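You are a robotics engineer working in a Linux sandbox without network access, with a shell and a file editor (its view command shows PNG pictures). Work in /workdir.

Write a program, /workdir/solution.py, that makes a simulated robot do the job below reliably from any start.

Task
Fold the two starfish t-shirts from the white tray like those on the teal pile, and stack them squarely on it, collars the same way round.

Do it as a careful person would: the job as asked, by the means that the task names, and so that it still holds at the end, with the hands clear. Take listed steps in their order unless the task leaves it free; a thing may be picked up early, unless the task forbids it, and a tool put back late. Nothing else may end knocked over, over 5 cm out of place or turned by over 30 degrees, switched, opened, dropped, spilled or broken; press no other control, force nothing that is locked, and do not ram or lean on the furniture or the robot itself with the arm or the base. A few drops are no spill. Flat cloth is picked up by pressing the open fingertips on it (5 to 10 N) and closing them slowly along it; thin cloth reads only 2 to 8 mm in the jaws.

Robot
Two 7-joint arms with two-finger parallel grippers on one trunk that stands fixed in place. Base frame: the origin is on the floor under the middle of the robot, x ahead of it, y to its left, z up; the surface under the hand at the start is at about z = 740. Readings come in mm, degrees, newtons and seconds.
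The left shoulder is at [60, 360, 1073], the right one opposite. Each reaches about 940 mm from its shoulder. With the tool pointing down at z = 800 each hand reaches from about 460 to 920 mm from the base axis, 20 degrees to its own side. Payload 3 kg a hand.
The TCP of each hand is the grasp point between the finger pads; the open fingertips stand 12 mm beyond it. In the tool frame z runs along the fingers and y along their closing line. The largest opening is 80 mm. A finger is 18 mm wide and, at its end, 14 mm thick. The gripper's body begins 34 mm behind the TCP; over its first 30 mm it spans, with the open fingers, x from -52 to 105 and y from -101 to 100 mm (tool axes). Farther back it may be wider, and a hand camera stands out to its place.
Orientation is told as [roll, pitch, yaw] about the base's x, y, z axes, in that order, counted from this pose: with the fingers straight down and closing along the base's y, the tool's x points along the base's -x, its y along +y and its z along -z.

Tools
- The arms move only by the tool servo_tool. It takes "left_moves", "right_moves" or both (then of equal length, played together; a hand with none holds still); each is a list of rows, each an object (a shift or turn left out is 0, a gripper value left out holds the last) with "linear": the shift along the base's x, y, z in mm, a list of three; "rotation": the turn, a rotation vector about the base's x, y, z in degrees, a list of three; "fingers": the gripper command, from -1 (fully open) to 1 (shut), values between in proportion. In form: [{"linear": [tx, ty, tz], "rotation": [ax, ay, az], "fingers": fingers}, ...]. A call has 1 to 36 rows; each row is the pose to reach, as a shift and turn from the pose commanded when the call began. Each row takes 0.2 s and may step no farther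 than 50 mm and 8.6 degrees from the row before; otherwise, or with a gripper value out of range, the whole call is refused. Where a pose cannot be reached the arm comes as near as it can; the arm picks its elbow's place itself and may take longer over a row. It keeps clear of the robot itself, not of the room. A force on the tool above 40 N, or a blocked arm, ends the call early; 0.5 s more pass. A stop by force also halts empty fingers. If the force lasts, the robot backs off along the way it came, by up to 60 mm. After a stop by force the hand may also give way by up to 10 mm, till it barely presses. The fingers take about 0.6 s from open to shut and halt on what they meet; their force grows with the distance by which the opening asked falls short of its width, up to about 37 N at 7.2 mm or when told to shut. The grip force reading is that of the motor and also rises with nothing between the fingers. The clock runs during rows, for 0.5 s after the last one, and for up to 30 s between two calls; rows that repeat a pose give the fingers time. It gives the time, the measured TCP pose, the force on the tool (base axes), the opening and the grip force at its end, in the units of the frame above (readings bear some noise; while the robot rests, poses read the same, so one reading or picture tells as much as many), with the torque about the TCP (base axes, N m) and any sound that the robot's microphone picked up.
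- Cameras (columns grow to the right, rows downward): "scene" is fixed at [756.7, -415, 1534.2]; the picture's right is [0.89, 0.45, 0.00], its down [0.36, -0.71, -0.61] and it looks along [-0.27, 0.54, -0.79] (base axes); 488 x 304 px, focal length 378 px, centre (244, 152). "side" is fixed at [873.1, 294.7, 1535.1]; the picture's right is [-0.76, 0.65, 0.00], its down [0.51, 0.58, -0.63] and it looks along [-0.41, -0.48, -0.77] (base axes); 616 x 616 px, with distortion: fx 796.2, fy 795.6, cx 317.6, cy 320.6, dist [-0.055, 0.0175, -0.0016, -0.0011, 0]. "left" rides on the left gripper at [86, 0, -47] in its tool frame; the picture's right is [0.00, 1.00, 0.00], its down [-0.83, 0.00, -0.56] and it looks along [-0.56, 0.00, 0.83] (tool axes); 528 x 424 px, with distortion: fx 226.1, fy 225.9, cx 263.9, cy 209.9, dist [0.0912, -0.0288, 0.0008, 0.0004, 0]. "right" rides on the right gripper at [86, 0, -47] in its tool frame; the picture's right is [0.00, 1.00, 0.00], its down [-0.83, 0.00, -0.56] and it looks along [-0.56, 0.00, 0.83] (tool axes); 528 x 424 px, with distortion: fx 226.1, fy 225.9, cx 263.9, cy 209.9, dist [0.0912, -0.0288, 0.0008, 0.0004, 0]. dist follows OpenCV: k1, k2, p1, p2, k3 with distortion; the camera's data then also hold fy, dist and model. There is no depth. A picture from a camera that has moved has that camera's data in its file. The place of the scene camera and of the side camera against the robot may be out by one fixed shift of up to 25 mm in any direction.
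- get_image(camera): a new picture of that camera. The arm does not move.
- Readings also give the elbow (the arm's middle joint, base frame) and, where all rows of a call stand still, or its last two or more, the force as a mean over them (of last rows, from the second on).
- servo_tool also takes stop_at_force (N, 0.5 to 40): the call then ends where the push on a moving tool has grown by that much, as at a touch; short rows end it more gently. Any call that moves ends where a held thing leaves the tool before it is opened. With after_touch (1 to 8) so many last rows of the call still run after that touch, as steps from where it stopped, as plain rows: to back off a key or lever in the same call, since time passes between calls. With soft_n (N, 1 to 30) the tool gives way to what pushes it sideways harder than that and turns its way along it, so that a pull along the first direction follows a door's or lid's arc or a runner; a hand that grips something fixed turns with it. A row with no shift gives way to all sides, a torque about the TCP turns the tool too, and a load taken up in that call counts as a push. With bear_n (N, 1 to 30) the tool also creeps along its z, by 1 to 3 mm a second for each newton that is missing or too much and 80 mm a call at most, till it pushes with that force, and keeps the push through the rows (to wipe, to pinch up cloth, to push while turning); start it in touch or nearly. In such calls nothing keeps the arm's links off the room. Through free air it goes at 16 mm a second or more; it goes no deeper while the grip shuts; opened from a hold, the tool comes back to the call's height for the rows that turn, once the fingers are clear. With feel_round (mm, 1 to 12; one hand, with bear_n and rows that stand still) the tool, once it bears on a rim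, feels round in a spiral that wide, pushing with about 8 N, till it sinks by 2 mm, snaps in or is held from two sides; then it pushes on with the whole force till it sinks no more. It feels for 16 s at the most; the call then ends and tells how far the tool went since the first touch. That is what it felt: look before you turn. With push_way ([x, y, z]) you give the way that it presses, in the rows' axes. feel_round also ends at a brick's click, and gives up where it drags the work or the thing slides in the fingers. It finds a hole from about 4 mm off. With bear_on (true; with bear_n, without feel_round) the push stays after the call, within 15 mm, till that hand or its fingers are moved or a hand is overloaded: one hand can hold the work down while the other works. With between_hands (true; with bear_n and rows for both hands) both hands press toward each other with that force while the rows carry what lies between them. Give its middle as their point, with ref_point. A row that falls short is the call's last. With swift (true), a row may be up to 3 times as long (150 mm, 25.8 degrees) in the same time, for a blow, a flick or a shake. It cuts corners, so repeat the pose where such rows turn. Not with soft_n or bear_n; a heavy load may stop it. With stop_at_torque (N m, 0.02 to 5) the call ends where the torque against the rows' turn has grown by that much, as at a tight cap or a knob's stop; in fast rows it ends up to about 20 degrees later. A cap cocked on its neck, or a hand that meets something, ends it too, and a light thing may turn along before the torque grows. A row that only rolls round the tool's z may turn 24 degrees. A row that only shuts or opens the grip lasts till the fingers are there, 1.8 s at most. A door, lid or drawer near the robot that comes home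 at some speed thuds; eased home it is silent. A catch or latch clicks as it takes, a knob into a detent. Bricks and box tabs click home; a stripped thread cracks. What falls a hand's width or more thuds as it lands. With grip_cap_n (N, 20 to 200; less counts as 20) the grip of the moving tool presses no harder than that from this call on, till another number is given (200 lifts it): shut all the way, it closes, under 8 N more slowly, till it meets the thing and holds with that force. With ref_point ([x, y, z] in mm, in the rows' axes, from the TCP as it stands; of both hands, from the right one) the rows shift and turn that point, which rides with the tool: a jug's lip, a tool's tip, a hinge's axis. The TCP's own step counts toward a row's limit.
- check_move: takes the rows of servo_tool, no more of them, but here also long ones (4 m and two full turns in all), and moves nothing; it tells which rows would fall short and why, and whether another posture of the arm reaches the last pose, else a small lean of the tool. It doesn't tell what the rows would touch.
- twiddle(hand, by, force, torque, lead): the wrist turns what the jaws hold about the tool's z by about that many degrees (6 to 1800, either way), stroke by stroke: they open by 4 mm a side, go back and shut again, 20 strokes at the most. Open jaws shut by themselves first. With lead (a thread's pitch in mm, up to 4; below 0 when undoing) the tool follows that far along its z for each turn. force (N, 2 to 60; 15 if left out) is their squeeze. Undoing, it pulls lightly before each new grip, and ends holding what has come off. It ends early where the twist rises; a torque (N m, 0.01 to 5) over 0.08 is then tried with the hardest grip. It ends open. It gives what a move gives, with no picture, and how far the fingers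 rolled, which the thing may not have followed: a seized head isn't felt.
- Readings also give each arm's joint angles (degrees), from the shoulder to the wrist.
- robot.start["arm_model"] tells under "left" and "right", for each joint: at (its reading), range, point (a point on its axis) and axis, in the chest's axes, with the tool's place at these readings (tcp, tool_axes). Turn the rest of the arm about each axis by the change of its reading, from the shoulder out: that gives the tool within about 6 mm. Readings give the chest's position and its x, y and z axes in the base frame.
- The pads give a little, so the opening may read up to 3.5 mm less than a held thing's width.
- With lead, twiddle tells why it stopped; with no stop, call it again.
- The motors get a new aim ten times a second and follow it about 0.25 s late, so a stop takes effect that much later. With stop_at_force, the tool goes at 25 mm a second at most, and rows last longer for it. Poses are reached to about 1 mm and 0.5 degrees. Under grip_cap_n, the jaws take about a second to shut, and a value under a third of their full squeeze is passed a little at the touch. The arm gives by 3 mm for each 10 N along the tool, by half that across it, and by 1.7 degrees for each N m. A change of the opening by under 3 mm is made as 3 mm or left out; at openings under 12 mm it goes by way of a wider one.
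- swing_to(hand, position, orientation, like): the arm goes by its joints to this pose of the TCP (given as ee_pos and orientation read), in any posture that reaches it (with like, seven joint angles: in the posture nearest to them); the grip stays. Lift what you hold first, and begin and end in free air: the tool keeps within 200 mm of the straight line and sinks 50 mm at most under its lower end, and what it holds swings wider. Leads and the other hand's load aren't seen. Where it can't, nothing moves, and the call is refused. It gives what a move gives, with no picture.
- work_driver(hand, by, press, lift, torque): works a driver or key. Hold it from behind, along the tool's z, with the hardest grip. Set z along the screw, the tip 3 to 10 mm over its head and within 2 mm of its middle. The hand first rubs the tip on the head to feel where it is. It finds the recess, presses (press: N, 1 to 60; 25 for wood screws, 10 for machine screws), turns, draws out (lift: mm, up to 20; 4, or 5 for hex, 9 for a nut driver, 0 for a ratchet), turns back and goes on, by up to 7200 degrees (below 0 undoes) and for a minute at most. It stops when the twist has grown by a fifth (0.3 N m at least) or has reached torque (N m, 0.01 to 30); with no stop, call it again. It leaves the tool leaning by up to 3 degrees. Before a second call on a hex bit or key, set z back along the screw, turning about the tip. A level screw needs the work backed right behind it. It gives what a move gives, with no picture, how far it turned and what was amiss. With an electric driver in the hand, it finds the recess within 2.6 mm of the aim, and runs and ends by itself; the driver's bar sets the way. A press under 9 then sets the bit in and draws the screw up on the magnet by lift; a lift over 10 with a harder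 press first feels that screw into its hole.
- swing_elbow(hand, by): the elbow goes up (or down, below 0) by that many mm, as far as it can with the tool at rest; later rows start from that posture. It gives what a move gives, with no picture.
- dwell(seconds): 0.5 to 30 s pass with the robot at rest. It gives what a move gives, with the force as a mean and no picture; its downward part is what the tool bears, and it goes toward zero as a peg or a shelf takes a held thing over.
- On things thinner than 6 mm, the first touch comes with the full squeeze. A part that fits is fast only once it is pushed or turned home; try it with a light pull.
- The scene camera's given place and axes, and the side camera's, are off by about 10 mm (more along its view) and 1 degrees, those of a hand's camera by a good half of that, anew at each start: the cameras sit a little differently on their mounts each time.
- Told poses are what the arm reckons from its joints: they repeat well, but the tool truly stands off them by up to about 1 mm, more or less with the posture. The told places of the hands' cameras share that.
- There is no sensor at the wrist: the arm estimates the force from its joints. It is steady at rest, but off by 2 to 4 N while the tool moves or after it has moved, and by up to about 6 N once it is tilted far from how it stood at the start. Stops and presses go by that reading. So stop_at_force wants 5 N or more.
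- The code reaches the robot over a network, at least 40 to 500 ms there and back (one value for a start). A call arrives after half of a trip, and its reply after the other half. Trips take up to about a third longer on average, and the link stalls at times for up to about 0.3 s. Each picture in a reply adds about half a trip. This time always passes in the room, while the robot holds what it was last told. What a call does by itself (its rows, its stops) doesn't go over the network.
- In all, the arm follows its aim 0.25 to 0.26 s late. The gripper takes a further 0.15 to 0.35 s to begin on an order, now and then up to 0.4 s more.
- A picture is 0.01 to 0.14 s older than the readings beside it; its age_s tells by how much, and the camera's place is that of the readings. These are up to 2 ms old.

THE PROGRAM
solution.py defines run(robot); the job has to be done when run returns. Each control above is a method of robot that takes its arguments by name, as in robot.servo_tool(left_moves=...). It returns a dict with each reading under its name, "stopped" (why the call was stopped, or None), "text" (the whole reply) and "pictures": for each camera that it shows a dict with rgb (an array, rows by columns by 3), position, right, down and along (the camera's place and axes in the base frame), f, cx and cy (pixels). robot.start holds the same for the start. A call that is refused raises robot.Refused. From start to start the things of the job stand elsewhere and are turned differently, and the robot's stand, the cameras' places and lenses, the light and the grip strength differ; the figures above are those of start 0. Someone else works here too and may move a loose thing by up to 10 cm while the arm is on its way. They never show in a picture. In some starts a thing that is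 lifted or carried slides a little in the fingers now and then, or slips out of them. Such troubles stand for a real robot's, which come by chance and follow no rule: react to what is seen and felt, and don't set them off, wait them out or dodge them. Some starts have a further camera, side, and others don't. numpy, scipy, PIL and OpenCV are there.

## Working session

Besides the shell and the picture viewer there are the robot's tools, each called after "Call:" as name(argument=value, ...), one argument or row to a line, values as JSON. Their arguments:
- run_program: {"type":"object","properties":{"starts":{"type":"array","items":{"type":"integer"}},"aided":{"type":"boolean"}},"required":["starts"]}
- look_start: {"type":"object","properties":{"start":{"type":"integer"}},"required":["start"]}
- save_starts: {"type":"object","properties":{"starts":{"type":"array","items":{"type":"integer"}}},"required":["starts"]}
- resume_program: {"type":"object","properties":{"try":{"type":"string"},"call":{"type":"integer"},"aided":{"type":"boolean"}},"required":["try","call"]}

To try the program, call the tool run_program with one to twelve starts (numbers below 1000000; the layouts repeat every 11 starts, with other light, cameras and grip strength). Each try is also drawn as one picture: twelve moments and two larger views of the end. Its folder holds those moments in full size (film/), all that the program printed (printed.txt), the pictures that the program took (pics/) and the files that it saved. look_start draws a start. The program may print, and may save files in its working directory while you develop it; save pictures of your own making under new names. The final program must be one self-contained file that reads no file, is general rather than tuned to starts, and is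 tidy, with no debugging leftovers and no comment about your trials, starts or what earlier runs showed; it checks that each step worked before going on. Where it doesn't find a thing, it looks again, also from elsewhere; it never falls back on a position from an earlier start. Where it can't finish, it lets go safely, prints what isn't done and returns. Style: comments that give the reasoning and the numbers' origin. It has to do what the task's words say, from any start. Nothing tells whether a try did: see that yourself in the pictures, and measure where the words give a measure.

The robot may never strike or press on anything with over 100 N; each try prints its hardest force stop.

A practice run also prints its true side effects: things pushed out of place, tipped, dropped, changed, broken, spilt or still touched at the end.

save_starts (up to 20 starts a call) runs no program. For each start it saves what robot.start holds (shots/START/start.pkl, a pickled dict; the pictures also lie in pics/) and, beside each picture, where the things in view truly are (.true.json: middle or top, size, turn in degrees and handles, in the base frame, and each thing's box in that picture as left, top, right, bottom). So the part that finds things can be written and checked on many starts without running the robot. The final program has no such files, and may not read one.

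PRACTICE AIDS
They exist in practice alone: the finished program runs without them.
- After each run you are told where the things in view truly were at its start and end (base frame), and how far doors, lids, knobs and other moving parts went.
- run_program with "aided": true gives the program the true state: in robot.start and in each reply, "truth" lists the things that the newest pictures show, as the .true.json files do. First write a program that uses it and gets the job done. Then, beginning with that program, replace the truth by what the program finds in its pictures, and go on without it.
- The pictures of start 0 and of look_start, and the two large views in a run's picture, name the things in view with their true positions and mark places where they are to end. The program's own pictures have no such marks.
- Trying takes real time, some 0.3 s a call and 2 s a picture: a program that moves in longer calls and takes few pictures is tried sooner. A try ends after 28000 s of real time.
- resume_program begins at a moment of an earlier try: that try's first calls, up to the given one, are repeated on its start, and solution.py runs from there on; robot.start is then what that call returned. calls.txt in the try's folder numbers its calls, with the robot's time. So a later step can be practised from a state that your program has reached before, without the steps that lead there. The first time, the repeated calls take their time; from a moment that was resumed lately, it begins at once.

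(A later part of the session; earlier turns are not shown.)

View /workdir/runs/018_start20/film.png

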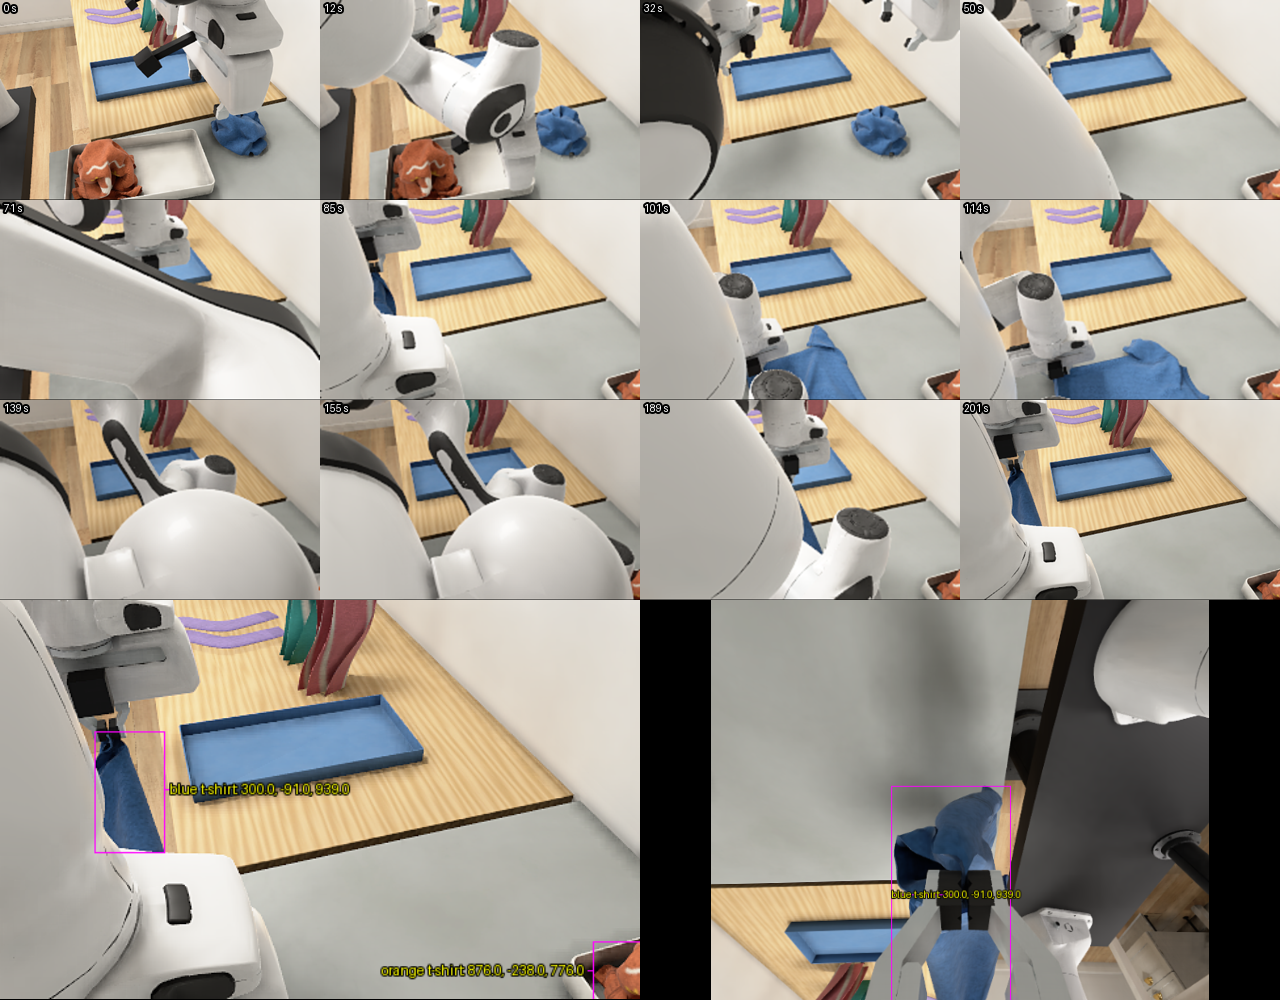

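Call:
run_program(
  starts=[0,1,2,3,4,5,6,7,8,9,10,11],
  aided=true,
)

```text
start 0: the program ran to its end; ended at 35 s after 18 calls; force stops 0; side effects: none; picture: runs/019_start0/film.png
truly, at the start (base frame, mm): orange t-shirt middle [366.0, -182.0, 780.0], its own corners (two of the hem, then the upper outer ends) [[451.0, -178.0, 751.0], [374.0, -150.0, 746.0], [308.0, -102.0, 747.0], [383.0, -265.0, 751.0]], the middle of its top edge [281.0, -203.0, 755.0], 19% lying open; blue t-shirt middle [805.0, -101.0, 770.0], its own corners (two of the hem, then the upper outer ends) [[844.0, -67.0, 742.0], [849.0, -128.0, 741.0], [840.0, -174.0, 741.0], [767.0, -81.0, 741.0]], the middle of its top edge [834.0, -152.0, 768.0], 20% lying open; t-shirt tray middle [452.0, -193.0, 762.0], turned -102.0 degrees; blue gift tray middle [608.0, 340.0, 755.0], turned -90.0 degrees
truly, at the end (base frame, mm): orange t-shirt middle [366.0, -182.0, 780.0], its own corners (two of the hem, then the upper outer ends) [[451.0, -178.0, 751.0], [374.0, -150.0, 746.0], [308.0, -102.0, 747.0], [383.0, -265.0, 751.0]], the middle of its top edge [281.0, -203.0, 755.0], 19% lying open; blue t-shirt middle [797.0, -108.0, 760.0], its own corners (two of the hem, then the upper outer ends) [[845.0, -66.0, 742.0], [859.0, -134.0, 742.0], [835.0, -196.0, 741.0], [764.0, -82.0, 741.0]], the middle of its top edge [828.0, -183.0, 756.0], 25% lying open; blue gift tray middle [608.0, 340.0, 755.0], turned -90.0 degrees; t-shirt tray middle [452.0, -193.0, 762.0], turned -102.0 degrees
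  1 run/_do                      n= 6 t=  2.1 dt=2.1 real=3 |l [410, 209, 976] F=[0, 1, 0] g=79.9 |r [747, -123, 891] F=[0, 2, 0] g=30.0
  2 run/_do                      n= 3 t=  3.4 dt=1.3 real=22 |r [747, -122, 767] F=[-1, 2, 2] g=30.0
  3 run/_do                      n= 7 t=  6.0 dt=2.6 real=72 |r [748, -122, 764] F=[0, 1, 7] g=5.0
  4 run/_do                      n= 1 t=  7.1 dt=1.1 real=31 |r [745, -123, 780] F=[2, 1, 0] g=5.0
  5 run/_do                      n= 1 t=  8.6 dt=1.5 real=28 |r [745, -123, 780] F=[1, 1, 0] g=30.0
  6 run/_do                      n= 3 t=  9.9 dt=1.3 real=20 |r [746, -122, 890] F=[-1, 0, 0] g=30.0
  7 run/_do                      n= 7 t= 12.1 dt=2.2 real=2 |l [410, 210, 975] F=[1, 1, 0] g=79.9 |r [779, -157, 890] F=[0, 1, 0] g=30.0
  8 run/_do                      n= 3 t= 13.4 dt=1.3 real=9 |r [780, -157, 768] F=[1, 0, 2] g=30.0
  9 run/_do                      n= 7 t= 17.2 dt=3.8 real=100 |r [780, -157, 760] F=[0, 2, 7] g=4.0
 10 run/_do                      n= 1 t= 18.3 dt=1.1 real=27 |r [777, -158, 781] F=[0, 2, -1] g=4.0
 11 run/_do                      n= 1 t= 19.6 dt=1.3 real=27 |r [777, -158, 781] F=[0, 2, 0] g=30.0
 12 run/_do                      n= 3 t= 21.0 dt=1.4 real=16 |r [779, -157, 889] F=[0, 1, -1] g=30.0
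 13 run/_do                      n= 3 t= 22.5 dt=1.5 real=2 |l [410, 210, 974] F=[0, 0, 1] g=79.9 |r [826, -160, 890] F=[-2, 0, -1] g=30.0
 14 run/_do                      n= 3 t= 24.0 dt=1.5 real=15 |r [827, -159, 766] F=[-1, 0, 2] g=30.0
 15 run/_do                      n= 7 t= 31.0 dt=7.0 real=177 |r [827, -157, 763] F=[-3, 2, 7] g=3.6
 16 run/_do                      n= 1 t= 32.1 dt=1.1 real=26 |r [826, -160, 781] F=[0, 1, 1] g=3.6
 17 run/_do                      n= 1 t= 33.4 dt=1.3 real=25 |r [826, -160, 782] F=[0, 1, 1] g=29.7
 18 run/_do                      n= 3 t= 34.8 dt=1.4 real=23 |r [826, -160, 890] F=[0, 0, -2] g=29.7

start 1: the program ran to its end; ended at 34 s after 18 calls; force stops 0; side effects: none; picture: runs/019_start1/film.png
truly, at the start (base frame, mm): orange t-shirt middle [398.0, -178.0, 780.0], its own corners (two of the hem, then the upper outer ends) [[483.0, -175.0, 751.0], [407.0, -145.0, 746.0], [341.0, -97.0, 747.0], [414.0, -261.0, 751.0]], the middle of its top edge [312.0, -197.0, 755.0], 19% lying open; blue t-shirt middle [809.0, -132.0, 770.0], its own corners (two of the hem, then the upper outer ends) [[854.0, -106.0, 742.0], [847.0, -167.0, 741.0], [830.0, -210.0, 741.0], [775.0, -105.0, 741.0]], the middle of its top edge [828.0, -188.0, 768.0], 20% lying open; t-shirt tray middle [484.0, -190.0, 762.0], turned -102.0 degrees; blue gift tray middle [608.0, 290.0, 755.0], turned -90.0 degrees
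truly, at the end (base frame, mm): orange t-shirt middle [398.0, -178.0, 780.0], its own corners (two of the hem, then the upper outer ends) [[483.0, -175.0, 751.0], [407.0, -145.0, 746.0], [341.0, -97.0, 747.0], [414.0, -261.0, 751.0]], the middle of its top edge [312.0, -197.0, 755.0], 19% lying open; blue t-shirt middle [804.0, -137.0, 760.0], its own corners (two of the hem, then the upper outer ends) [[855.0, -105.0, 742.0], [859.0, -172.0, 742.0], [827.0, -226.0, 741.0], [774.0, -104.0, 741.0]], the middle of its top edge [824.0, -209.0, 757.0], 24% lying open; blue gift tray middle [608.0, 290.0, 755.0], turned -90.0 degrees; t-shirt tray middle [484.0, -190.0, 762.0], turned -102.0 degrees
  1 run/_do                      n= 6 t=  2.0 dt=2.0 real=2 |l [410, 210, 975] F=[-1, -1, 0] g=80.1 |r [750, -154, 890] F=[2, -1, 0] g=29.7
  2 run/_do                      n= 3 t=  3.2 dt=1.2 real=25 |r [751, -152, 768] F=[1, -2, 0] g=29.7
  3 run/_do                      n=12 t=  7.3 dt=4.1 real=103 |r [752, -152, 761] F=[1, -2, 7] g=4.5
  4 run/_do                      n= 1 t=  8.2 dt=0.9 real=24 |r [749, -154, 781] F=[1, 0, -2] g=4.5
  5 run/_do                      n= 1 t=  9.4 dt=1.2 real=22 |r [750, -153, 781] F=[0, 0, -2] g=29.4
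  6 run/_do                      n= 3 t= 10.6 dt=1.2 real=10 |r [751, -153, 890] F=[0, -2, 1] g=29.7
  7 run/_do                      n= 7 t= 12.5 dt=1.9 real=2 |l [410, 210, 975] F=[-1, -2, 0] g=80.1 |r [783, -188, 890] F=[1, -2, -1] g=29.7
  8 run/_do                      n= 3 t= 13.7 dt=1.2 real=11 |r [783, -188, 767] F=[0, -1, 1] g=29.4
  9 run/_do                      n=12 t= 17.8 dt=4.1 real=104 |r [784, -188, 760] F=[-1, -3, 7] g=4.2
 10 run/_do                      n= 1 t= 18.7 dt=0.9 real=16 |r [782, -188, 781] F=[1, -1, -1] g=4.2
 11 run/_do                      n= 1 t= 19.7 dt=1.0 real=20 |r [782, -188, 781] F=[0, -1, -2] g=30.3
 12 run/_do                      n= 3 t= 20.9 dt=1.2 real=14 |r [783, -188, 889] F=[-1, 0, -1] g=30.3
 13 run/_do                      n= 3 t= 22.0 dt=1.1 real=2 |l [410, 210, 975] F=[-2, -1, 0] g=80.1 |r [831, -191, 891] F=[0, -1, 0] g=30.3
 14 run/_do                      n= 3 t= 23.2 dt=1.2 real=11 |r [830, -189, 768] F=[-1, -1, 1] g=30.3
 15 run/_do                      n=12 t= 30.9 dt=7.7 real=190 |r [831, -188, 761] F=[1, 2, 7] g=3.9
 16 run/_do                      n= 1 t= 31.8 dt=0.9 real=22 |r [829, -192, 780] F=[0, -2, -1] g=3.6
 17 run/_do                      n= 1 t= 33.0 dt=1.2 real=14 |r [830, -192, 781] F=[1, -2, -1] g=29.7
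 18 run/_do                      n= 3 t= 34.1 dt=1.1 real=13 |r [830, -190, 889] F=[0, -1, 0] g=29.7

start 2: the program ran to its end; ended at 46 s after 21 calls; force stops 0; side effects: none; picture: runs/019_start2/film.png
truly, at the start (base frame, mm): orange t-shirt middle [392.0, -329.0, 780.0], its own corners (two of the hem, then the upper outer ends) [[467.0, -290.0, 751.0], [385.0, -296.0, 746.0], [305.0, -280.0, 747.0], [441.0, -397.0, 751.0]], the middle of its top edge [322.0, -383.0, 755.0], 19% lying open; blue t-shirt middle [827.0, -184.0, 770.0], its own corners (two of the hem, then the upper outer ends) [[877.0, -168.0, 742.0], [857.0, -226.0, 741.0], [830.0, -265.0, 741.0], [800.0, -150.0, 741.0]], the middle of its top edge [833.0, -243.0, 768.0], 20% lying open; t-shirt tray middle [474.0, -303.0, 762.0], turned -77.0 degrees; blue gift tray middle [608.0, 240.0, 755.0], turned -90.0 degrees
truly, at the end (base frame, mm): orange t-shirt middle [392.0, -329.0, 780.0], its own corners (two of the hem, then the upper outer ends) [[467.0, -290.0, 751.0], [385.0, -296.0, 746.0], [305.0, -280.0, 747.0], [441.0, -397.0, 751.0]], the middle of its top edge [322.0, -383.0, 755.0], 19% lying open; blue t-shirt middle [824.0, -188.0, 760.0], its own corners (two of the hem, then the upper outer ends) [[879.0, -167.0, 742.0], [865.0, -233.0, 742.0], [825.0, -278.0, 741.0], [799.0, -150.0, 741.0]], the middle of its top edge [833.0, -266.0, 755.0], 22% lying open; blue gift tray middle [608.0, 240.0, 755.0], turned -90.0 degrees; t-shirt tray middle [474.0, -303.0, 762.0], turned -77.0 degrees
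  1 run/_do                      n= 6 t=  2.3 dt=2.3 real=2 |l [410, 210, 976] F=[2, 0, -2] g=79.9 |r [768, -205, 889] F=[-1, 1, 1] g=29.6
  2 run/_do                      n= 3 t=  3.8 dt=1.5 real=19 |r [770, -206, 767] F=[0, 1, 1] g=29.6
  3 run/_do                      n= 6 t=  5.9 dt=2.1 real=69 |r [770, -206, 762] F=[0, 1, 5] g=29.6
  4 run/_do                      n= 6 t=  8.6 dt=2.7 real=66 |r [770, -206, 761] F=[0, 1, 5] g=5.4
  5 run/_do                      n= 1 t=  9.8 dt=1.2 real=32 |r [768, -205, 783] F=[1, 2, 0] g=5.1
  6 run/_do                      n= 1 t= 11.2 dt=1.4 real=33 |r [768, -205, 783] F=[1, 1, 0] g=30.3
  7 run/_do                      n= 3 t= 12.7 dt=1.5 real=18 |r [769, -206, 890] F=[-1, 1, -1] g=30.3
  8 run/_do                      n= 7 t= 14.9 dt=2.2 real=5 |l [410, 210, 974] F=[1, 0, -1] g=79.9 |r [800, -240, 890] F=[-2, 2, 0] g=30.3
  9 run/_do                      n= 3 t= 16.4 dt=1.5 real=7 |r [802, -239, 769] F=[-2, 1, 1] g=30.3
 10 run/_do                      n= 6 t= 18.4 dt=2.0 real=45 |r [801, -240, 763] F=[-1, 2, 6] g=30.3
 11 run/_do                      n= 6 t= 25.3 dt=6.9 real=144 |r [802, -239, 762] F=[-1, 2, 4] g=4.4
 12 run/_do                      n= 1 t= 26.4 dt=1.1 real=29 |r [800, -242, 782] F=[-1, 2, -1] g=4.4
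 13 run/_do                      n= 1 t= 27.9 dt=1.5 real=31 |r [800, -241, 783] F=[-1, 2, -1] g=30.3
 14 run/_do                      n= 3 t= 29.4 dt=1.5 real=18 |r [800, -240, 890] F=[0, 2, -1] g=30.3
 15 run/_do                      n= 3 t= 30.9 dt=1.5 real=4 |l [410, 210, 976] F=[2, 0, -2] g=79.9 |r [848, -242, 891] F=[-3, 1, -2] g=30.3
 16 run/_do                      n= 3 t= 32.3 dt=1.4 real=13 |r [849, -242, 768] F=[1, 1, 0] g=30.3
 17 run/_do                      n= 6 t= 34.4 dt=2.1 real=55 |r [849, -241, 763] F=[-2, 0, 6] g=30.3
 18 run/_do                      n= 6 t= 41.3 dt=6.9 real=134 |r [849, -241, 763] F=[0, 0, 4] g=3.7
 19 run/_do                      n= 1 t= 42.5 dt=1.2 real=17 |r [848, -243, 781] F=[-1, 0, -1] g=3.7
 20 run/_do                      n= 1 t= 44.0 dt=1.5 real=30 |r [848, -243, 782] F=[-1, 0, -1] g=29.9
 21 run/_do                      n= 3 t= 45.5 dt=1.5 real=25 |r [848, -243, 890] F=[0, 3, 0] g=29.9

start 3: the program ran to its end; ended at 50 s after 21 calls; force stops 0; side effects: none; picture: runs/019_start3/film.png
truly, at the start (base frame, mm): orange t-shirt middle [383.0, -241.0, 780.0], its own corners (two of the hem, then the upper outer ends) [[467.0, -236.0, 751.0], [390.0, -208.0, 746.0], [323.0, -162.0, 746.0], [401.0, -324.0, 751.0]], the middle of its top edge [297.0, -264.0, 755.0], 19% lying open; blue t-shirt middle [818.0, -176.0, 770.0], its own corners (two of the hem, then the upper outer ends) [[870.0, -172.0, 742.0], [837.0, -224.0, 741.0], [802.0, -255.0, 741.0], [799.0, -136.0, 741.0]], the middle of its top edge [810.0, -234.0, 768.0], 20% lying open; t-shirt tray middle [469.0, -250.0, 762.0], turned -101.0 degrees; blue gift tray middle [608.0, 240.0, 755.0], turned -90.0 degrees
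truly, at the end (base frame, mm): orange t-shirt middle [383.0, -241.0, 780.0], its own corners (two of the hem, then the upper outer ends) [[467.0, -236.0, 751.0], [390.0, -208.0, 746.0], [323.0, -162.0, 746.0], [401.0, -324.0, 751.0]], the middle of its top edge [297.0, -264.0, 755.0], 19% lying open; blue t-shirt middle [816.0, -179.0, 760.0], its own corners (two of the hem, then the upper outer ends) [[873.0, -170.0, 742.0], [845.0, -232.0, 742.0], [791.0, -268.0, 741.0], [799.0, -136.0, 741.0]], the middle of its top edge [802.0, -255.0, 755.0], 22% lying open; blue gift tray middle [608.0, 240.0, 755.0], turned -90.0 degrees; t-shirt tray middle [469.0, -250.0, 762.0], turned -101.0 degrees
  1 run/_do                      n= 6 t=  3.0 dt=3.0 real=5 |l [410, 210, 975] F=[-1, 0, -1] g=80.0 |r [760, -197, 891] F=[0, -2, 0] g=30.2
  2 run/_do                      n= 3 t=  4.5 dt=1.5 real=24 |r [760, -198, 766] F=[-1, 0, -1] g=30.2
  3 run/_do                      n= 6 t=  6.5 dt=2.0 real=46 |r [761, -197, 760] F=[-3, 0, 7] g=29.9
  4 run/_do                      n= 7 t=  9.6 dt=3.1 real=76 |r [759, -197, 767] F=[0, 0, -2] g=6.5
  5 run/_do                      n= 1 t= 11.3 dt=1.7 real=34 |r [760, -197, 785] F=[0, -2, -1] g=6.5
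  6 run/_do                      n= 1 t= 17.1 dt=5.8 real=95 |r [760, -197, 785] F=[0, -2, -1] g=30.5
  7 run/_do                      n= 3 t= 18.6 dt=1.5 real=21 |r [760, -197, 890] F=[0, 0, -1] g=30.5
  8 run/_do                      n= 7 t= 21.0 dt=2.4 real=2 |l [410, 210, 975] F=[-1, 0, 1] g=80.0 |r [792, -232, 890] F=[0, -2, -1] g=30.5
  9 run/_do                      n= 3 t= 23.5 dt=2.5 real=34 |r [792, -233, 766] F=[0, 1, 0] g=29.5
 10 run/_do                      n= 6 t= 25.5 dt=2.0 real=40 |r [793, -232, 762] F=[-1, 0, 6] g=29.4
 11 run/_do                      n= 7 t= 29.3 dt=3.8 real=106 |r [791, -232, 769] F=[1, 0, 0] g=4.0
 12 run/_do                      n= 1 t= 30.3 dt=1.0 real=23 |r [793, -232, 785] F=[1, -2, -1] g=4.0
 13 run/_do                      n= 1 t= 31.7 dt=1.4 real=23 |r [793, -232, 785] F=[1, -2, -1] g=30.0
 14 run/_do                      n= 3 t= 33.1 dt=1.4 real=14 |r [791, -233, 890] F=[1, -2, 0] g=30.0
 15 run/_do                      n= 3 t= 34.6 dt=1.5 real=2 |l [410, 210, 975] F=[0, 0, 0] g=80.0 |r [839, -235, 890] F=[-1, -1, -1] g=30.0
 16 run/_do                      n= 3 t= 36.1 dt=1.5 real=15 |r [839, -234, 766] F=[-2, -2, 2] g=30.0
 17 run/_do                      n= 6 t= 38.1 dt=2.0 real=43 |r [840, -234, 762] F=[-2, -1, 5] g=30.0
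 18 run/_do                      n= 7 t= 45.3 dt=7.2 real=132 |r [839, -234, 772] F=[0, 0, 1] g=3.2
 19 run/_do                      n= 1 t= 46.5 dt=1.2 real=9 |r [840, -234, 784] F=[0, -1, 0] g=3.1
 20 run/_do                      n= 1 t= 47.9 dt=1.4 real=19 |r [840, -234, 784] F=[0, -1, 0] g=30.1
 21 run/_do                      n= 3 t= 49.4 dt=1.5 real=9 |r [840, -234, 890] F=[0, -2, 0] g=30.1

start 4: the program ran to its end; ended at 41 s after 18 calls; force stops 0; side effects: none; picture: runs/019_start4/film.png
truly, at the start (base frame, mm): orange t-shirt middle [363.0, -37.0, 780.0], its own corners (two of the hem, then the upper outer ends) [[440.0, -4.0, 751.0], [359.0, -4.0, 746.0], [280.0, 16.0, 747.0], [409.0, -109.0, 751.0]], the middle of its top edge [290.0, -88.0, 755.0], 19% lying open; blue t-shirt middle [791.0, 49.0, 770.0], its own corners (two of the hem, then the upper outer ends) [[839.0, 67.0, 742.0], [823.0, 8.0, 741.0], [799.0, -32.0, 741.0], [762.0, 81.0, 741.0]], the middle of its top edge [800.0, -9.0, 768.0], 20% lying open; blue gift tray middle [608.0, 440.0, 755.0], turned -90.0 degrees; t-shirt tray middle [447.0, -17.0, 762.0], turned -80.0 degrees
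truly, at the end (base frame, mm): orange t-shirt middle [363.0, -37.0, 780.0], its own corners (two of the hem, then the upper outer ends) [[440.0, -4.0, 751.0], [359.0, -4.0, 746.0], [280.0, 16.0, 747.0], [409.0, -109.0, 751.0]], the middle of its top edge [290.0, -88.0, 755.0], 19% lying open; blue t-shirt middle [786.0, 44.0, 760.0], its own corners (two of the hem, then the upper outer ends) [[841.0, 68.0, 742.0], [832.0, 2.0, 742.0], [792.0, -51.0, 741.0], [761.0, 82.0, 741.0]], the middle of its top edge [790.0, -31.0, 753.0], 23% lying open; t-shirt tray middle [447.0, -17.0, 762.0], turned -80.0 degrees; blue gift tray middle [608.0, 440.0, 755.0], turned -90.0 degrees
  1 run/_do                      n= 6 t=  2.3 dt=2.3 real=2 |l [410, 210, 975] F=[0, 0, -1] g=79.9 |r [732, 28, 890] F=[0, -1, -1] g=29.7
  2 run/_do                      n= 3 t=  3.8 dt=1.5 real=24 |r [734, 27, 766] F=[0, 0, 1] g=29.7
  3 run/_do                      n= 7 t=  7.7 dt=3.9 real=123 |r [734, 28, 760] F=[0, 0, 8] g=5.0
  4 run/_do                      n= 1 t=  8.7 dt=1.0 real=30 |r [731, 27, 780] F=[-1, 0, -1] g=5.0
  5 run/_do                      n= 1 t= 10.1 dt=1.4 real=31 |r [731, 27, 780] F=[-1, 1, -2] g=29.7
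  6 run/_do                      n= 3 t= 11.5 dt=1.4 real=23 |r [733, 28, 891] F=[1, 0, 0] g=29.7
  7 run/_do                      n= 3 t= 12.9 dt=1.4 real=3 |l [410, 210, 975] F=[1, 0, -2] g=79.9 |r [764, -6, 890] F=[2, 0, -2] g=29.7
  8 run/_do                      n= 3 t= 14.3 dt=1.4 real=9 |r [766, -8, 768] F=[2, -1, 3] g=29.7
  9 run/_do                      n= 7 t= 17.7 dt=3.4 real=75 |r [766, -7, 762] F=[2, 0, 7] g=4.0
 10 run/_do                      n= 1 t= 18.9 dt=1.2 real=28 |r [763, -8, 781] F=[-1, -1, 0] g=4.0
 11 run/_do                      n= 1 t= 20.3 dt=1.4 real=26 |r [764, -8, 781] F=[-1, -1, 0] g=29.7
 12 run/_do                      n= 3 t= 21.9 dt=1.6 real=13 |r [764, -7, 890] F=[1, -1, 0] g=29.7
 13 run/_do                      n= 7 t= 24.1 dt=2.2 real=2 |l [410, 210, 975] F=[-1, 1, -1] g=79.9 |r [813, -9, 890] F=[0, -1, 0] g=29.7
 14 run/_do                      n= 3 t= 25.5 dt=1.4 real=12 |r [812, -9, 768] F=[0, -2, 2] g=29.7
 15 run/_do                      n= 7 t= 32.5 dt=7.0 real=175 |r [815, -8, 762] F=[0, -2, 7] g=4.6
 16 run/_do                      n= 1 t= 33.7 dt=1.2 real=34 |r [812, -11, 780] F=[-1, 0, 0] g=4.3
 17 run/_do                      n= 1 t= 39.5 dt=5.8 real=102 |r [812, -11, 780] F=[0, -1, 0] g=30.4
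 18 run/_do                      n= 3 t= 41.0 dt=1.5 real=24 |r [812, -9, 891] F=[1, -2, 1] g=30.4

start 5: the program ran to its end; ended at 39 s after 18 calls; force stops 0; side effects: none; picture: runs/019_start5/film.png
truly, at the start (base frame, mm): orange t-shirt middle [391.0, -185.0, 780.0], its own corners (two of the hem, then the upper outer ends) [[460.0, -137.0, 751.0], [380.0, -153.0, 746.0], [299.0, -148.0, 746.0], [449.0, -246.0, 751.0]], the middle of its top edge [329.0, -248.0, 755.0], 19% lying open; blue t-shirt middle [780.0, -72.0, 770.0], its own corners (two of the hem, then the upper outer ends) [[827.0, -49.0, 742.0], [815.0, -109.0, 741.0], [794.0, -151.0, 741.0], [749.0, -42.0, 741.0]], the middle of its top edge [794.0, -129.0, 768.0], 20% lying open; blue gift tray middle [608.0, 340.0, 755.0], turned -90.0 degrees; t-shirt tray middle [469.0, -148.0, 762.0], turned -69.0 degrees
truly, at the end (base frame, mm): orange t-shirt middle [391.0, -185.0, 780.0], its own corners (two of the hem, then the upper outer ends) [[460.0, -137.0, 751.0], [380.0, -153.0, 746.0], [299.0, -148.0, 746.0], [449.0, -246.0, 751.0]], the middle of its top edge [329.0, -248.0, 755.0], 19% lying open; blue t-shirt middle [774.0, -77.0, 760.0], its own corners (two of the hem, then the upper outer ends) [[828.0, -49.0, 742.0], [825.0, -116.0, 742.0], [786.0, -173.0, 741.0], [748.0, -40.0, 741.0]], the middle of its top edge [786.0, -153.0, 753.0], 23% lying open; blue gift tray middle [608.0, 340.0, 755.0], turned -90.0 degrees; t-shirt tray middle [469.0, -148.0, 762.0], turned -69.0 degrees
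  1 run/_do                      n= 6 t=  2.0 dt=2.0 real=2 |l [410, 210, 975] F=[1, -1, 0] g=80.0 |r [721, -94, 890] F=[0, 2, 3] g=30.4
  2 run/_do                      n= 3 t=  3.4 dt=1.4 real=18 |r [723, -94, 768] F=[-1, 1, 4] g=30.4
  3 run/_do                      n=12 t=  7.9 dt=4.5 real=130 |r [724, -93, 762] F=[0, 2, 6] g=4.3
  4 run/_do                      n= 1 t=  9.0 dt=1.1 real=31 |r [720, -94, 780] F=[0, 2, 0] g=4.3
  5 run/_do                      n= 1 t= 10.3 dt=1.3 real=31 |r [720, -94, 780] F=[0, 1, 0] g=30.4
  6 run/_do                      n= 3 t= 11.8 dt=1.5 real=23 |r [721, -93, 890] F=[-3, 2, 1] g=30.4
  7 run/_do                      n= 7 t= 14.0 dt=2.2 real=2 |l [410, 210, 975] F=[-1, 1, -1] g=80.0 |r [754, -128, 890] F=[-1, 2, -1] g=30.4
  8 run/_do                      n= 3 t= 15.5 dt=1.5 real=13 |r [754, -129, 767] F=[0, 0, 2] g=30.4
  9 run/_do                      n=12 t= 20.4 dt=4.9 real=126 |r [755, -128, 764] F=[-1, 2, 6] g=4.2
 10 run/_do                      n= 1 t= 21.3 dt=0.9 real=22 |r [753, -129, 782] F=[-2, 2, 0] g=4.2
 11 run/_do                      n= 1 t= 22.6 dt=1.3 real=21 |r [753, -129, 782] F=[-2, 3, 0] g=30.2
 12 run/_do                      n= 3 t= 23.9 dt=1.3 real=19 |r [754, -128, 889] F=[-1, 2, 0] g=30.2
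 13 run/_do                      n= 3 t= 25.4 dt=1.5 real=6 |l [410, 210, 975] F=[0, -2, 0] g=80.0 |r [801, -131, 891] F=[-2, 2, 1] g=30.2
 14 run/_do                      n= 3 t= 26.9 dt=1.5 real=19 |r [801, -130, 767] F=[-2, 2, 1] g=30.2
 15 run/_do                      n=12 t= 34.8 dt=7.9 real=215 |r [802, -130, 762] F=[-1, 1, 7] g=4.1
 16 run/_do                      n= 1 t= 35.9 dt=1.1 real=30 |r [800, -130, 782] F=[-1, 2, 2] g=3.8
 17 run/_do                      n= 1 t= 37.2 dt=1.3 real=23 |r [801, -130, 782] F=[-1, 2, 2] g=29.9
 18 run/_do                      n= 3 t= 38.7 dt=1.5 real=13 |r [801, -131, 890] F=[0, 2, -1] g=29.9

start 6: the program ran to its end; ended at 37 s after 21 calls; force stops 0; side effects: none; picture: runs/019_start6/film.png
truly, at the start (base frame, mm): orange t-shirt middle [358.0, -49.0, 780.0], its own corners (two of the hem, then the upper outer ends) [[442.0, -41.0, 751.0], [364.0, -16.0, 746.0], [296.0, 28.0, 747.0], [379.0, -131.0, 751.0]], the middle of its top edge [273.0, -74.0, 755.0], 19% lying open; blue t-shirt middle [791.0, 50.0, 770.0], its own corners (two of the hem, then the upper outer ends) [[839.0, 69.0, 742.0], [823.0, 10.0, 741.0], [799.0, -31.0, 741.0], [761.0, 81.0, 741.0]], the middle of its top edge [801.0, -8.0, 768.0], 20% lying open; blue gift tray middle [608.0, 440.0, 755.0], turned -90.0 degrees; t-shirt tray middle [444.0, -56.0, 762.0], turned -99.0 degrees
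truly, at the end (base frame, mm): orange t-shirt middle [358.0, -49.0, 780.0], its own corners (two of the hem, then the upper outer ends) [[442.0, -41.0, 751.0], [364.0, -16.0, 746.0], [296.0, 28.0, 747.0], [379.0, -131.0, 751.0]], the middle of its top edge [273.0, -74.0, 755.0], 19% lying open; blue t-shirt middle [787.0, 46.0, 760.0], its own corners (two of the hem, then the upper outer ends) [[841.0, 71.0, 742.0], [834.0, 4.0, 742.0], [795.0, -45.0, 741.0], [760.0, 83.0, 741.0]], the middle of its top edge [798.0, -28.0, 754.0], 23% lying open; t-shirt tray middle [444.0, -56.0, 762.0], turned -99.0 degrees; blue gift tray middle [608.0, 440.0, 755.0], turned -90.0 degrees
  1 run/_do                      n= 6 t=  2.1 dt=2.1 real=3 |l [410, 210, 975] F=[1, -1, -1] g=80.1 |r [732, 28, 892] F=[0, -1, 2] g=30.2
  2 run/_do                      n= 3 t=  3.5 dt=1.4 real=19 |r [733, 30, 764] F=[-1, 1, 3] g=30.2
  3 run/_do                      n= 6 t=  5.4 dt=1.9 real=59 |r [733, 30, 762] F=[0, 0, 6] g=30.0
  4 run/_do                      n= 6 t=  9.1 dt=3.7 real=99 |r [733, 30, 761] F=[0, 1, 6] g=4.8
  5 run/_do                      n= 1 t= 10.1 dt=1.0 real=26 |r [733, 28, 782] F=[0, 0, 0] g=4.5
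  6 run/_do                      n= 1 t= 11.4 dt=1.3 real=25 |r [733, 28, 782] F=[0, 0, 0] g=29.7
  7 run/_do                      n= 3 t= 12.7 dt=1.3 real=12 |r [732, 29, 889] F=[0, 0, 0] g=29.7
  8 run/_do                      n= 3 t= 14.0 dt=1.3 real=2 |l [410, 210, 975] F=[0, 0, -1] g=80.1 |r [765, -6, 890] F=[0, 1, 0] g=29.7
  9 run/_do                      n= 3 t= 15.4 dt=1.4 real=14 |r [765, -5, 767] F=[0, -1, 1] g=29.4
 10 run/_do                      n= 6 t= 17.3 dt=1.9 real=41 |r [765, -5, 763] F=[0, -1, 6] g=29.7
 11 run/_do                      n= 6 t= 20.4 dt=3.1 real=73 |r [766, -5, 762] F=[1, 1, 6] g=4.8
 12 run/_do                      n= 1 t= 21.6 dt=1.2 real=30 |r [764, -7, 783] F=[0, 0, -2] g=4.5
 13 run/_do                      n= 1 t= 22.9 dt=1.3 real=26 |r [764, -7, 783] F=[0, 0, -1] g=29.7
 14 run/_do                      n= 3 t= 24.2 dt=1.3 real=14 |r [764, -6, 890] F=[1, -2, 0] g=29.7
 15 run/_do                      n= 7 t= 26.3 dt=2.1 real=2 |l [410, 210, 975] F=[0, -1, 0] g=80.1 |r [813, -8, 891] F=[0, 0, 0] g=29.7
 16 run/_do                      n= 3 t= 27.7 dt=1.4 real=16 |r [812, -8, 766] F=[-1, 0, 0] g=29.7
 17 run/_do                      n= 6 t= 29.7 dt=2.0 real=53 |r [814, -8, 763] F=[-4, 0, 7] g=29.7
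 18 run/_do                      n= 6 t= 32.7 dt=3.0 real=108 |r [815, -7, 763] F=[-1, 2, 7] g=3.9
 19 run/_do                      n= 1 t= 33.8 dt=1.1 real=23 |r [811, -9, 780] F=[0, 1, 0] g=3.9
 20 run/_do                      n= 1 t= 35.1 dt=1.3 real=26 |r [811, -9, 780] F=[0, 1, 0] g=29.7
 21 run/_do                      n= 3 t= 36.5 dt=1.4 real=21 |r [812, -8, 890] F=[0, -1, 0] g=29.7

start 7: the program ran to its end; ended at 45 s after 21 calls; force stops 0; side effects: none; picture: runs/019_start7/film.png
truly, at the start (base frame, mm): orange t-shirt middle [397.0, -104.0, 780.0], its own corners (two of the hem, then the upper outer ends) [[481.0, -91.0, 751.0], [401.0, -70.0, 746.0], [330.0, -30.0, 747.0], [423.0, -184.0, 751.0]], the middle of its top edge [314.0, -134.0, 755.0], 19% lying open; blue t-shirt middle [812.0, -108.0, 770.0], its own corners (two of the hem, then the upper outer ends) [[856.0, -79.0, 742.0], [853.0, -140.0, 741.0], [838.0, -184.0, 741.0], [777.0, -82.0, 741.0]], the middle of its top edge [834.0, -162.0, 768.0], 20% lying open; t-shirt tray middle [484.0, -105.0, 762.0], turned -95.0 degrees; blue gift tray middle [608.0, 340.0, 755.0], turned -90.0 degrees
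truly, at the end (base frame, mm): orange t-shirt middle [397.0, -104.0, 780.0], its own corners (two of the hem, then the upper outer ends) [[481.0, -91.0, 751.0], [401.0, -70.0, 746.0], [330.0, -30.0, 747.0], [423.0, -184.0, 751.0]], the middle of its top edge [314.0, -134.0, 755.0], 19% lying open; blue t-shirt middle [805.0, -112.0, 760.0], its own corners (two of the hem, then the upper outer ends) [[856.0, -78.0, 742.0], [856.0, -140.0, 742.0], [834.0, -196.0, 741.0], [776.0, -81.0, 741.0]], the middle of its top edge [833.0, -188.0, 753.0], 24% lying open; blue gift tray middle [608.0, 340.0, 755.0], turned -90.0 degrees; t-shirt tray middle [484.0, -105.0, 762.0], turned -95.0 degrees
  1 run/_do                      n= 6 t=  2.9 dt=2.9 real=4 |l [410, 210, 975] F=[2, 0, -2] g=79.9 |r [754, -129, 891] F=[0, -1, 0] g=30.1
  2 run/_do                      n= 3 t=  4.3 dt=1.4 real=14 |r [754, -130, 768] F=[-1, -1, 2] g=30.1
  3 run/_do                      n= 6 t=  6.4 dt=2.1 real=60 |r [754, -130, 764] F=[-1, 1, 6] g=30.1
  4 run/_do                      n= 7 t= 10.6 dt=4.2 real=109 |r [754, -129, 772] F=[0, -1, 1] g=4.7
  5 run/_do                      n= 1 t= 11.7 dt=1.1 real=30 |r [754, -129, 785] F=[0, 0, 0] g=4.7
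  6 run/_do                      n= 1 t= 13.1 dt=1.4 real=26 |r [753, -129, 785] F=[0, -1, 0] g=29.7
  7 run/_do                      n= 3 t= 14.7 dt=1.6 real=21 |r [754, -129, 889] F=[0, -1, 0] g=29.7
  8 run/_do                      n= 7 t= 16.9 dt=2.2 real=4 |l [410, 210, 975] F=[1, 1, 0] g=79.9 |r [786, -164, 890] F=[1, 0, 0] g=29.7
  9 run/_do                      n= 3 t= 18.5 dt=1.6 real=14 |r [786, -164, 768] F=[0, -1, 3] g=29.7
 10 run/_do                      n= 6 t= 20.5 dt=2.0 real=46 |r [787, -163, 764] F=[0, -1, 6] g=29.7
 11 run/_do                      n= 7 t= 24.0 dt=3.5 real=85 |r [786, -164, 772] F=[0, -1, 0] g=4.1
 12 run/_do                      n= 1 t= 25.1 dt=1.1 real=22 |r [785, -164, 786] F=[0, -1, 0] g=4.1
 13 run/_do                      n= 1 t= 26.6 dt=1.5 real=29 |r [786, -164, 786] F=[0, -1, 1] g=30.2
 14 run/_do                      n= 3 t= 28.1 dt=1.5 real=23 |r [786, -164, 889] F=[1, 0, 1] g=30.2
 15 run/_do                      n= 3 t= 29.6 dt=1.5 real=2 |l [410, 210, 976] F=[1, -1, 0] g=79.9 |r [834, -166, 890] F=[-1, 0, 0] g=30.2
 16 run/_do                      n= 3 t= 31.0 dt=1.4 real=12 |r [833, -166, 769] F=[-1, 0, 2] g=30.2
 17 run/_do                      n= 6 t= 33.1 dt=2.1 real=51 |r [834, -166, 764] F=[-2, -1, 6] g=30.2
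 18 run/_do                      n= 7 t= 40.3 dt=7.2 real=173 |r [833, -167, 773] F=[0, -1, 1] g=4.3
 19 run/_do                      n= 1 t= 41.5 dt=1.2 real=35 |r [833, -166, 785] F=[0, 0, 1] g=4.3
 20 run/_do                      n= 1 t= 42.8 dt=1.3 real=12 |r [833, -166, 786] F=[0, 0, 1] g=30.4
 21 run/_do                      n= 3 t= 44.5 dt=1.7 real=24 |r [834, -166, 891] F=[0, 0, 2] g=30.4

start 8: the program ran to its end; ended at 36 s after 18 calls; force stops 0; side effects: none; picture: runs/019_start8/film.png
truly, at the start (base frame, mm): orange t-shirt middle [379.0, -319.0, 780.0], its own corners (two of the hem, then the upper outer ends) [[454.0, -281.0, 751.0], [373.0, -286.0, 746.0], [293.0, -269.0, 747.0], [428.0, -388.0, 751.0]], the middle of its top edge [309.0, -373.0, 755.0], 19% lying open; blue t-shirt middle [801.0, -167.0, 770.0], its own corners (two of the hem, then the upper outer ends) [[845.0, -139.0, 742.0], [841.0, -200.0, 741.0], [826.0, -244.0, 741.0], [766.0, -142.0, 741.0]], the middle of its top edge [823.0, -222.0, 768.0], 20% lying open; t-shirt tray middle [461.0, -294.0, 762.0], turned -78.0 degrees; blue gift tray middle [608.0, 240.0, 755.0], turned -90.0 degrees
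truly, at the end (base frame, mm): orange t-shirt middle [379.0, -319.0, 780.0], its own corners (two of the hem, then the upper outer ends) [[454.0, -281.0, 751.0], [373.0, -286.0, 746.0], [293.0, -269.0, 747.0], [428.0, -388.0, 751.0]], the middle of its top edge [309.0, -373.0, 755.0], 19% lying open; blue t-shirt middle [795.0, -172.0, 760.0], its own corners (two of the hem, then the upper outer ends) [[846.0, -139.0, 742.0], [845.0, -201.0, 741.0], [827.0, -257.0, 741.0], [766.0, -142.0, 741.0]], the middle of its top edge [821.0, -245.0, 752.0], 24% lying open; blue gift tray middle [608.0, 240.0, 755.0], turned -90.0 degrees; t-shirt tray middle [461.0, -294.0, 762.0], turned -78.0 degrees
  1 run/_do                      n= 6 t=  2.3 dt=2.3 real=2 |l [410, 210, 974] F=[0, -2, 0] g=80.0 |r [742, -187, 889] F=[0, 0, 0] g=29.6
  2 run/_do                      n= 3 t=  3.8 dt=1.5 real=21 |r [744, -189, 768] F=[0, 0, 2] g=29.6
  3 run/_do                      n= 7 t=  7.8 dt=4.0 real=109 |r [744, -188, 762] F=[2, 0, 7] g=4.8
  4 run/_do                      n= 1 t=  9.0 dt=1.2 real=36 |r [741, -190, 780] F=[2, 0, -1] g=4.4
  5 run/_do                      n= 1 t= 10.5 dt=1.5 real=18 |r [742, -189, 781] F=[2, 0, 0] g=29.6
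  6 run/_do                      n= 3 t= 12.0 dt=1.5 real=16 |r [742, -189, 889] F=[1, 0, -1] g=29.6
  7 run/_do                      n= 7 t= 14.3 dt=2.3 real=3 |l [410, 210, 974] F=[2, 1, -1] g=80.0 |r [775, -222, 890] F=[0, 0, -1] g=29.6
  8 run/_do                      n= 3 t= 15.9 dt=1.6 real=18 |r [775, -224, 766] F=[1, 0, 1] g=29.6
  9 run/_do                      n= 7 t= 20.0 dt=4.1 real=102 |r [776, -223, 759] F=[0, 0, 6] g=4.0
 10 run/_do                      n= 1 t= 21.4 dt=1.4 real=28 |r [774, -224, 780] F=[0, 0, 0] g=4.0
 11 run/_do                      n= 1 t= 22.9 dt=1.5 real=26 |r [774, -224, 780] F=[0, 0, 0] g=30.0
 12 run/_do                      n= 3 t= 24.4 dt=1.5 real=23 |r [774, -223, 890] F=[0, -1, -1] g=30.0
 13 run/_do                      n= 3 t= 25.9 dt=1.5 real=1 |l [410, 210, 975] F=[1, -1, 0] g=80.0 |r [823, -225, 891] F=[-1, 1, 0] g=30.0
 14 run/_do                      n= 3 t= 27.3 dt=1.4 real=13 |r [823, -226, 768] F=[-1, 0, 0] g=30.0
 15 run/_do                      n= 7 t= 31.6 dt=4.3 real=115 |r [822, -224, 761] F=[0, 2, 7] g=3.6
 16 run/_do                      n= 1 t= 32.8 dt=1.2 real=31 |r [822, -227, 780] F=[0, 0, 0] g=3.6
 17 run/_do                      n= 1 t= 34.3 dt=1.5 real=26 |r [822, -227, 780] F=[0, 0, 0] g=29.6
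 18 run/_do                      n= 3 t= 35.8 dt=1.5 real=23 |r [822, -225, 890] F=[1, 0, -1] g=29.6

start 9: the program ran to its end; ended at 43 s after 18 calls; force stops 0; side effects: none; picture: runs/019_start9/film.png
truly, at the start (base frame, mm): orange t-shirt middle [373.0, 3.0, 780.0], its own corners (two of the hem, then the upper outer ends) [[457.0, 14.0, 751.0], [378.0, 36.0, 746.0], [307.0, 77.0, 747.0], [398.0, -78.0, 751.0]], the middle of its top edge [289.0, -26.0, 755.0], 19% lying open; blue t-shirt middle [786.0, 53.0, 770.0], its own corners (two of the hem, then the upper outer ends) [[834.0, 73.0, 742.0], [820.0, 13.0, 741.0], [798.0, -27.0, 741.0], [756.0, 83.0, 741.0]], the middle of its top edge [798.0, -5.0, 768.0], 20% lying open; t-shirt tray middle [460.0, 0.0, 762.0], turned -96.0 degrees; blue gift tray middle [608.0, 440.0, 755.0], turned -90.0 degrees
truly, at the end (base frame, mm): orange t-shirt middle [373.0, 3.0, 780.0], its own corners (two of the hem, then the upper outer ends) [[457.0, 14.0, 751.0], [378.0, 36.0, 746.0], [307.0, 77.0, 747.0], [398.0, -78.0, 751.0]], the middle of its top edge [289.0, -26.0, 755.0], 19% lying open; blue t-shirt middle [782.0, 49.0, 760.0], its own corners (two of the hem, then the upper outer ends) [[836.0, 75.0, 742.0], [830.0, 8.0, 742.0], [792.0, -43.0, 741.0], [755.0, 85.0, 741.0]], the middle of its top edge [790.0, -23.0, 752.0], 24% lying open; t-shirt tray middle [460.0, 0.0, 762.0], turned -96.0 degrees; blue gift tray middle [608.0, 440.0, 755.0], turned -90.0 degrees
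  1 run/_do                      n= 6 t=  3.0 dt=3.0 real=3 |l [410, 210, 975] F=[1, 1, 0] g=79.9 |r [728, 30, 891] F=[0, 0, 0] g=30.0
  2 run/_do                      n= 3 t=  4.8 dt=1.8 real=19 |r [728, 32, 766] F=[1, 0, 2] g=30.0
  3 run/_do                      n=12 t=  9.0 dt=4.2 real=115 |r [729, 32, 761] F=[-1, 0, 7] g=4.6
  4 run/_do                      n= 1 t= 10.4 dt=1.4 real=32 |r [726, 31, 779] F=[0, 0, 0] g=4.6
  5 run/_do                      n= 1 t= 12.8 dt=2.4 real=45 |r [726, 33, 781] F=[0, 0, 0] g=30.4
  6 run/_do                      n= 3 t= 14.5 dt=1.7 real=24 |r [727, 32, 889] F=[1, 0, 0] g=30.4
  7 run/_do                      n= 3 t= 16.8 dt=2.3 real=4 |l [409, 211, 975] F=[0, 1, 0] g=79.9 |r [761, -3, 890] F=[0, 1, 0] g=30.4
  8 run/_do                      n= 3 t= 18.5 dt=1.7 real=8 |r [759, -2, 768] F=[0, -1, 4] g=30.4
  9 run/_do                      n=12 t= 23.4 dt=4.9 real=122 |r [760, -3, 762] F=[0, 1, 7] g=4.3
 10 run/_do                      n= 1 t= 24.8 dt=1.4 real=28 |r [759, -4, 781] F=[0, 1, 1] g=4.3
 11 run/_do                      n= 1 t= 26.6 dt=1.8 real=29 |r [759, -4, 782] F=[0, 0, 1] g=30.4
 12 run/_do                      n= 3 t= 28.3 dt=1.7 real=27 |r [760, -3, 890] F=[2, 1, 1] g=30.4
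 13 run/_do                      n= 7 t= 31.0 dt=2.7 real=4 |l [410, 210, 975] F=[0, 1, 0] g=79.9 |r [808, -5, 890] F=[0, 0, -1] g=30.4
 14 run/_do                      n= 3 t= 32.7 dt=1.7 real=10 |r [807, -5, 768] F=[0, 2, 2] g=30.4
 15 run/_do                      n=12 t= 37.6 dt=4.9 real=137 |r [809, -3, 763] F=[0, 3, 8] g=3.6
 16 run/_do                      n= 1 t= 39.1 dt=1.5 real=42 |r [806, -6, 781] F=[1, 1, 1] g=3.6
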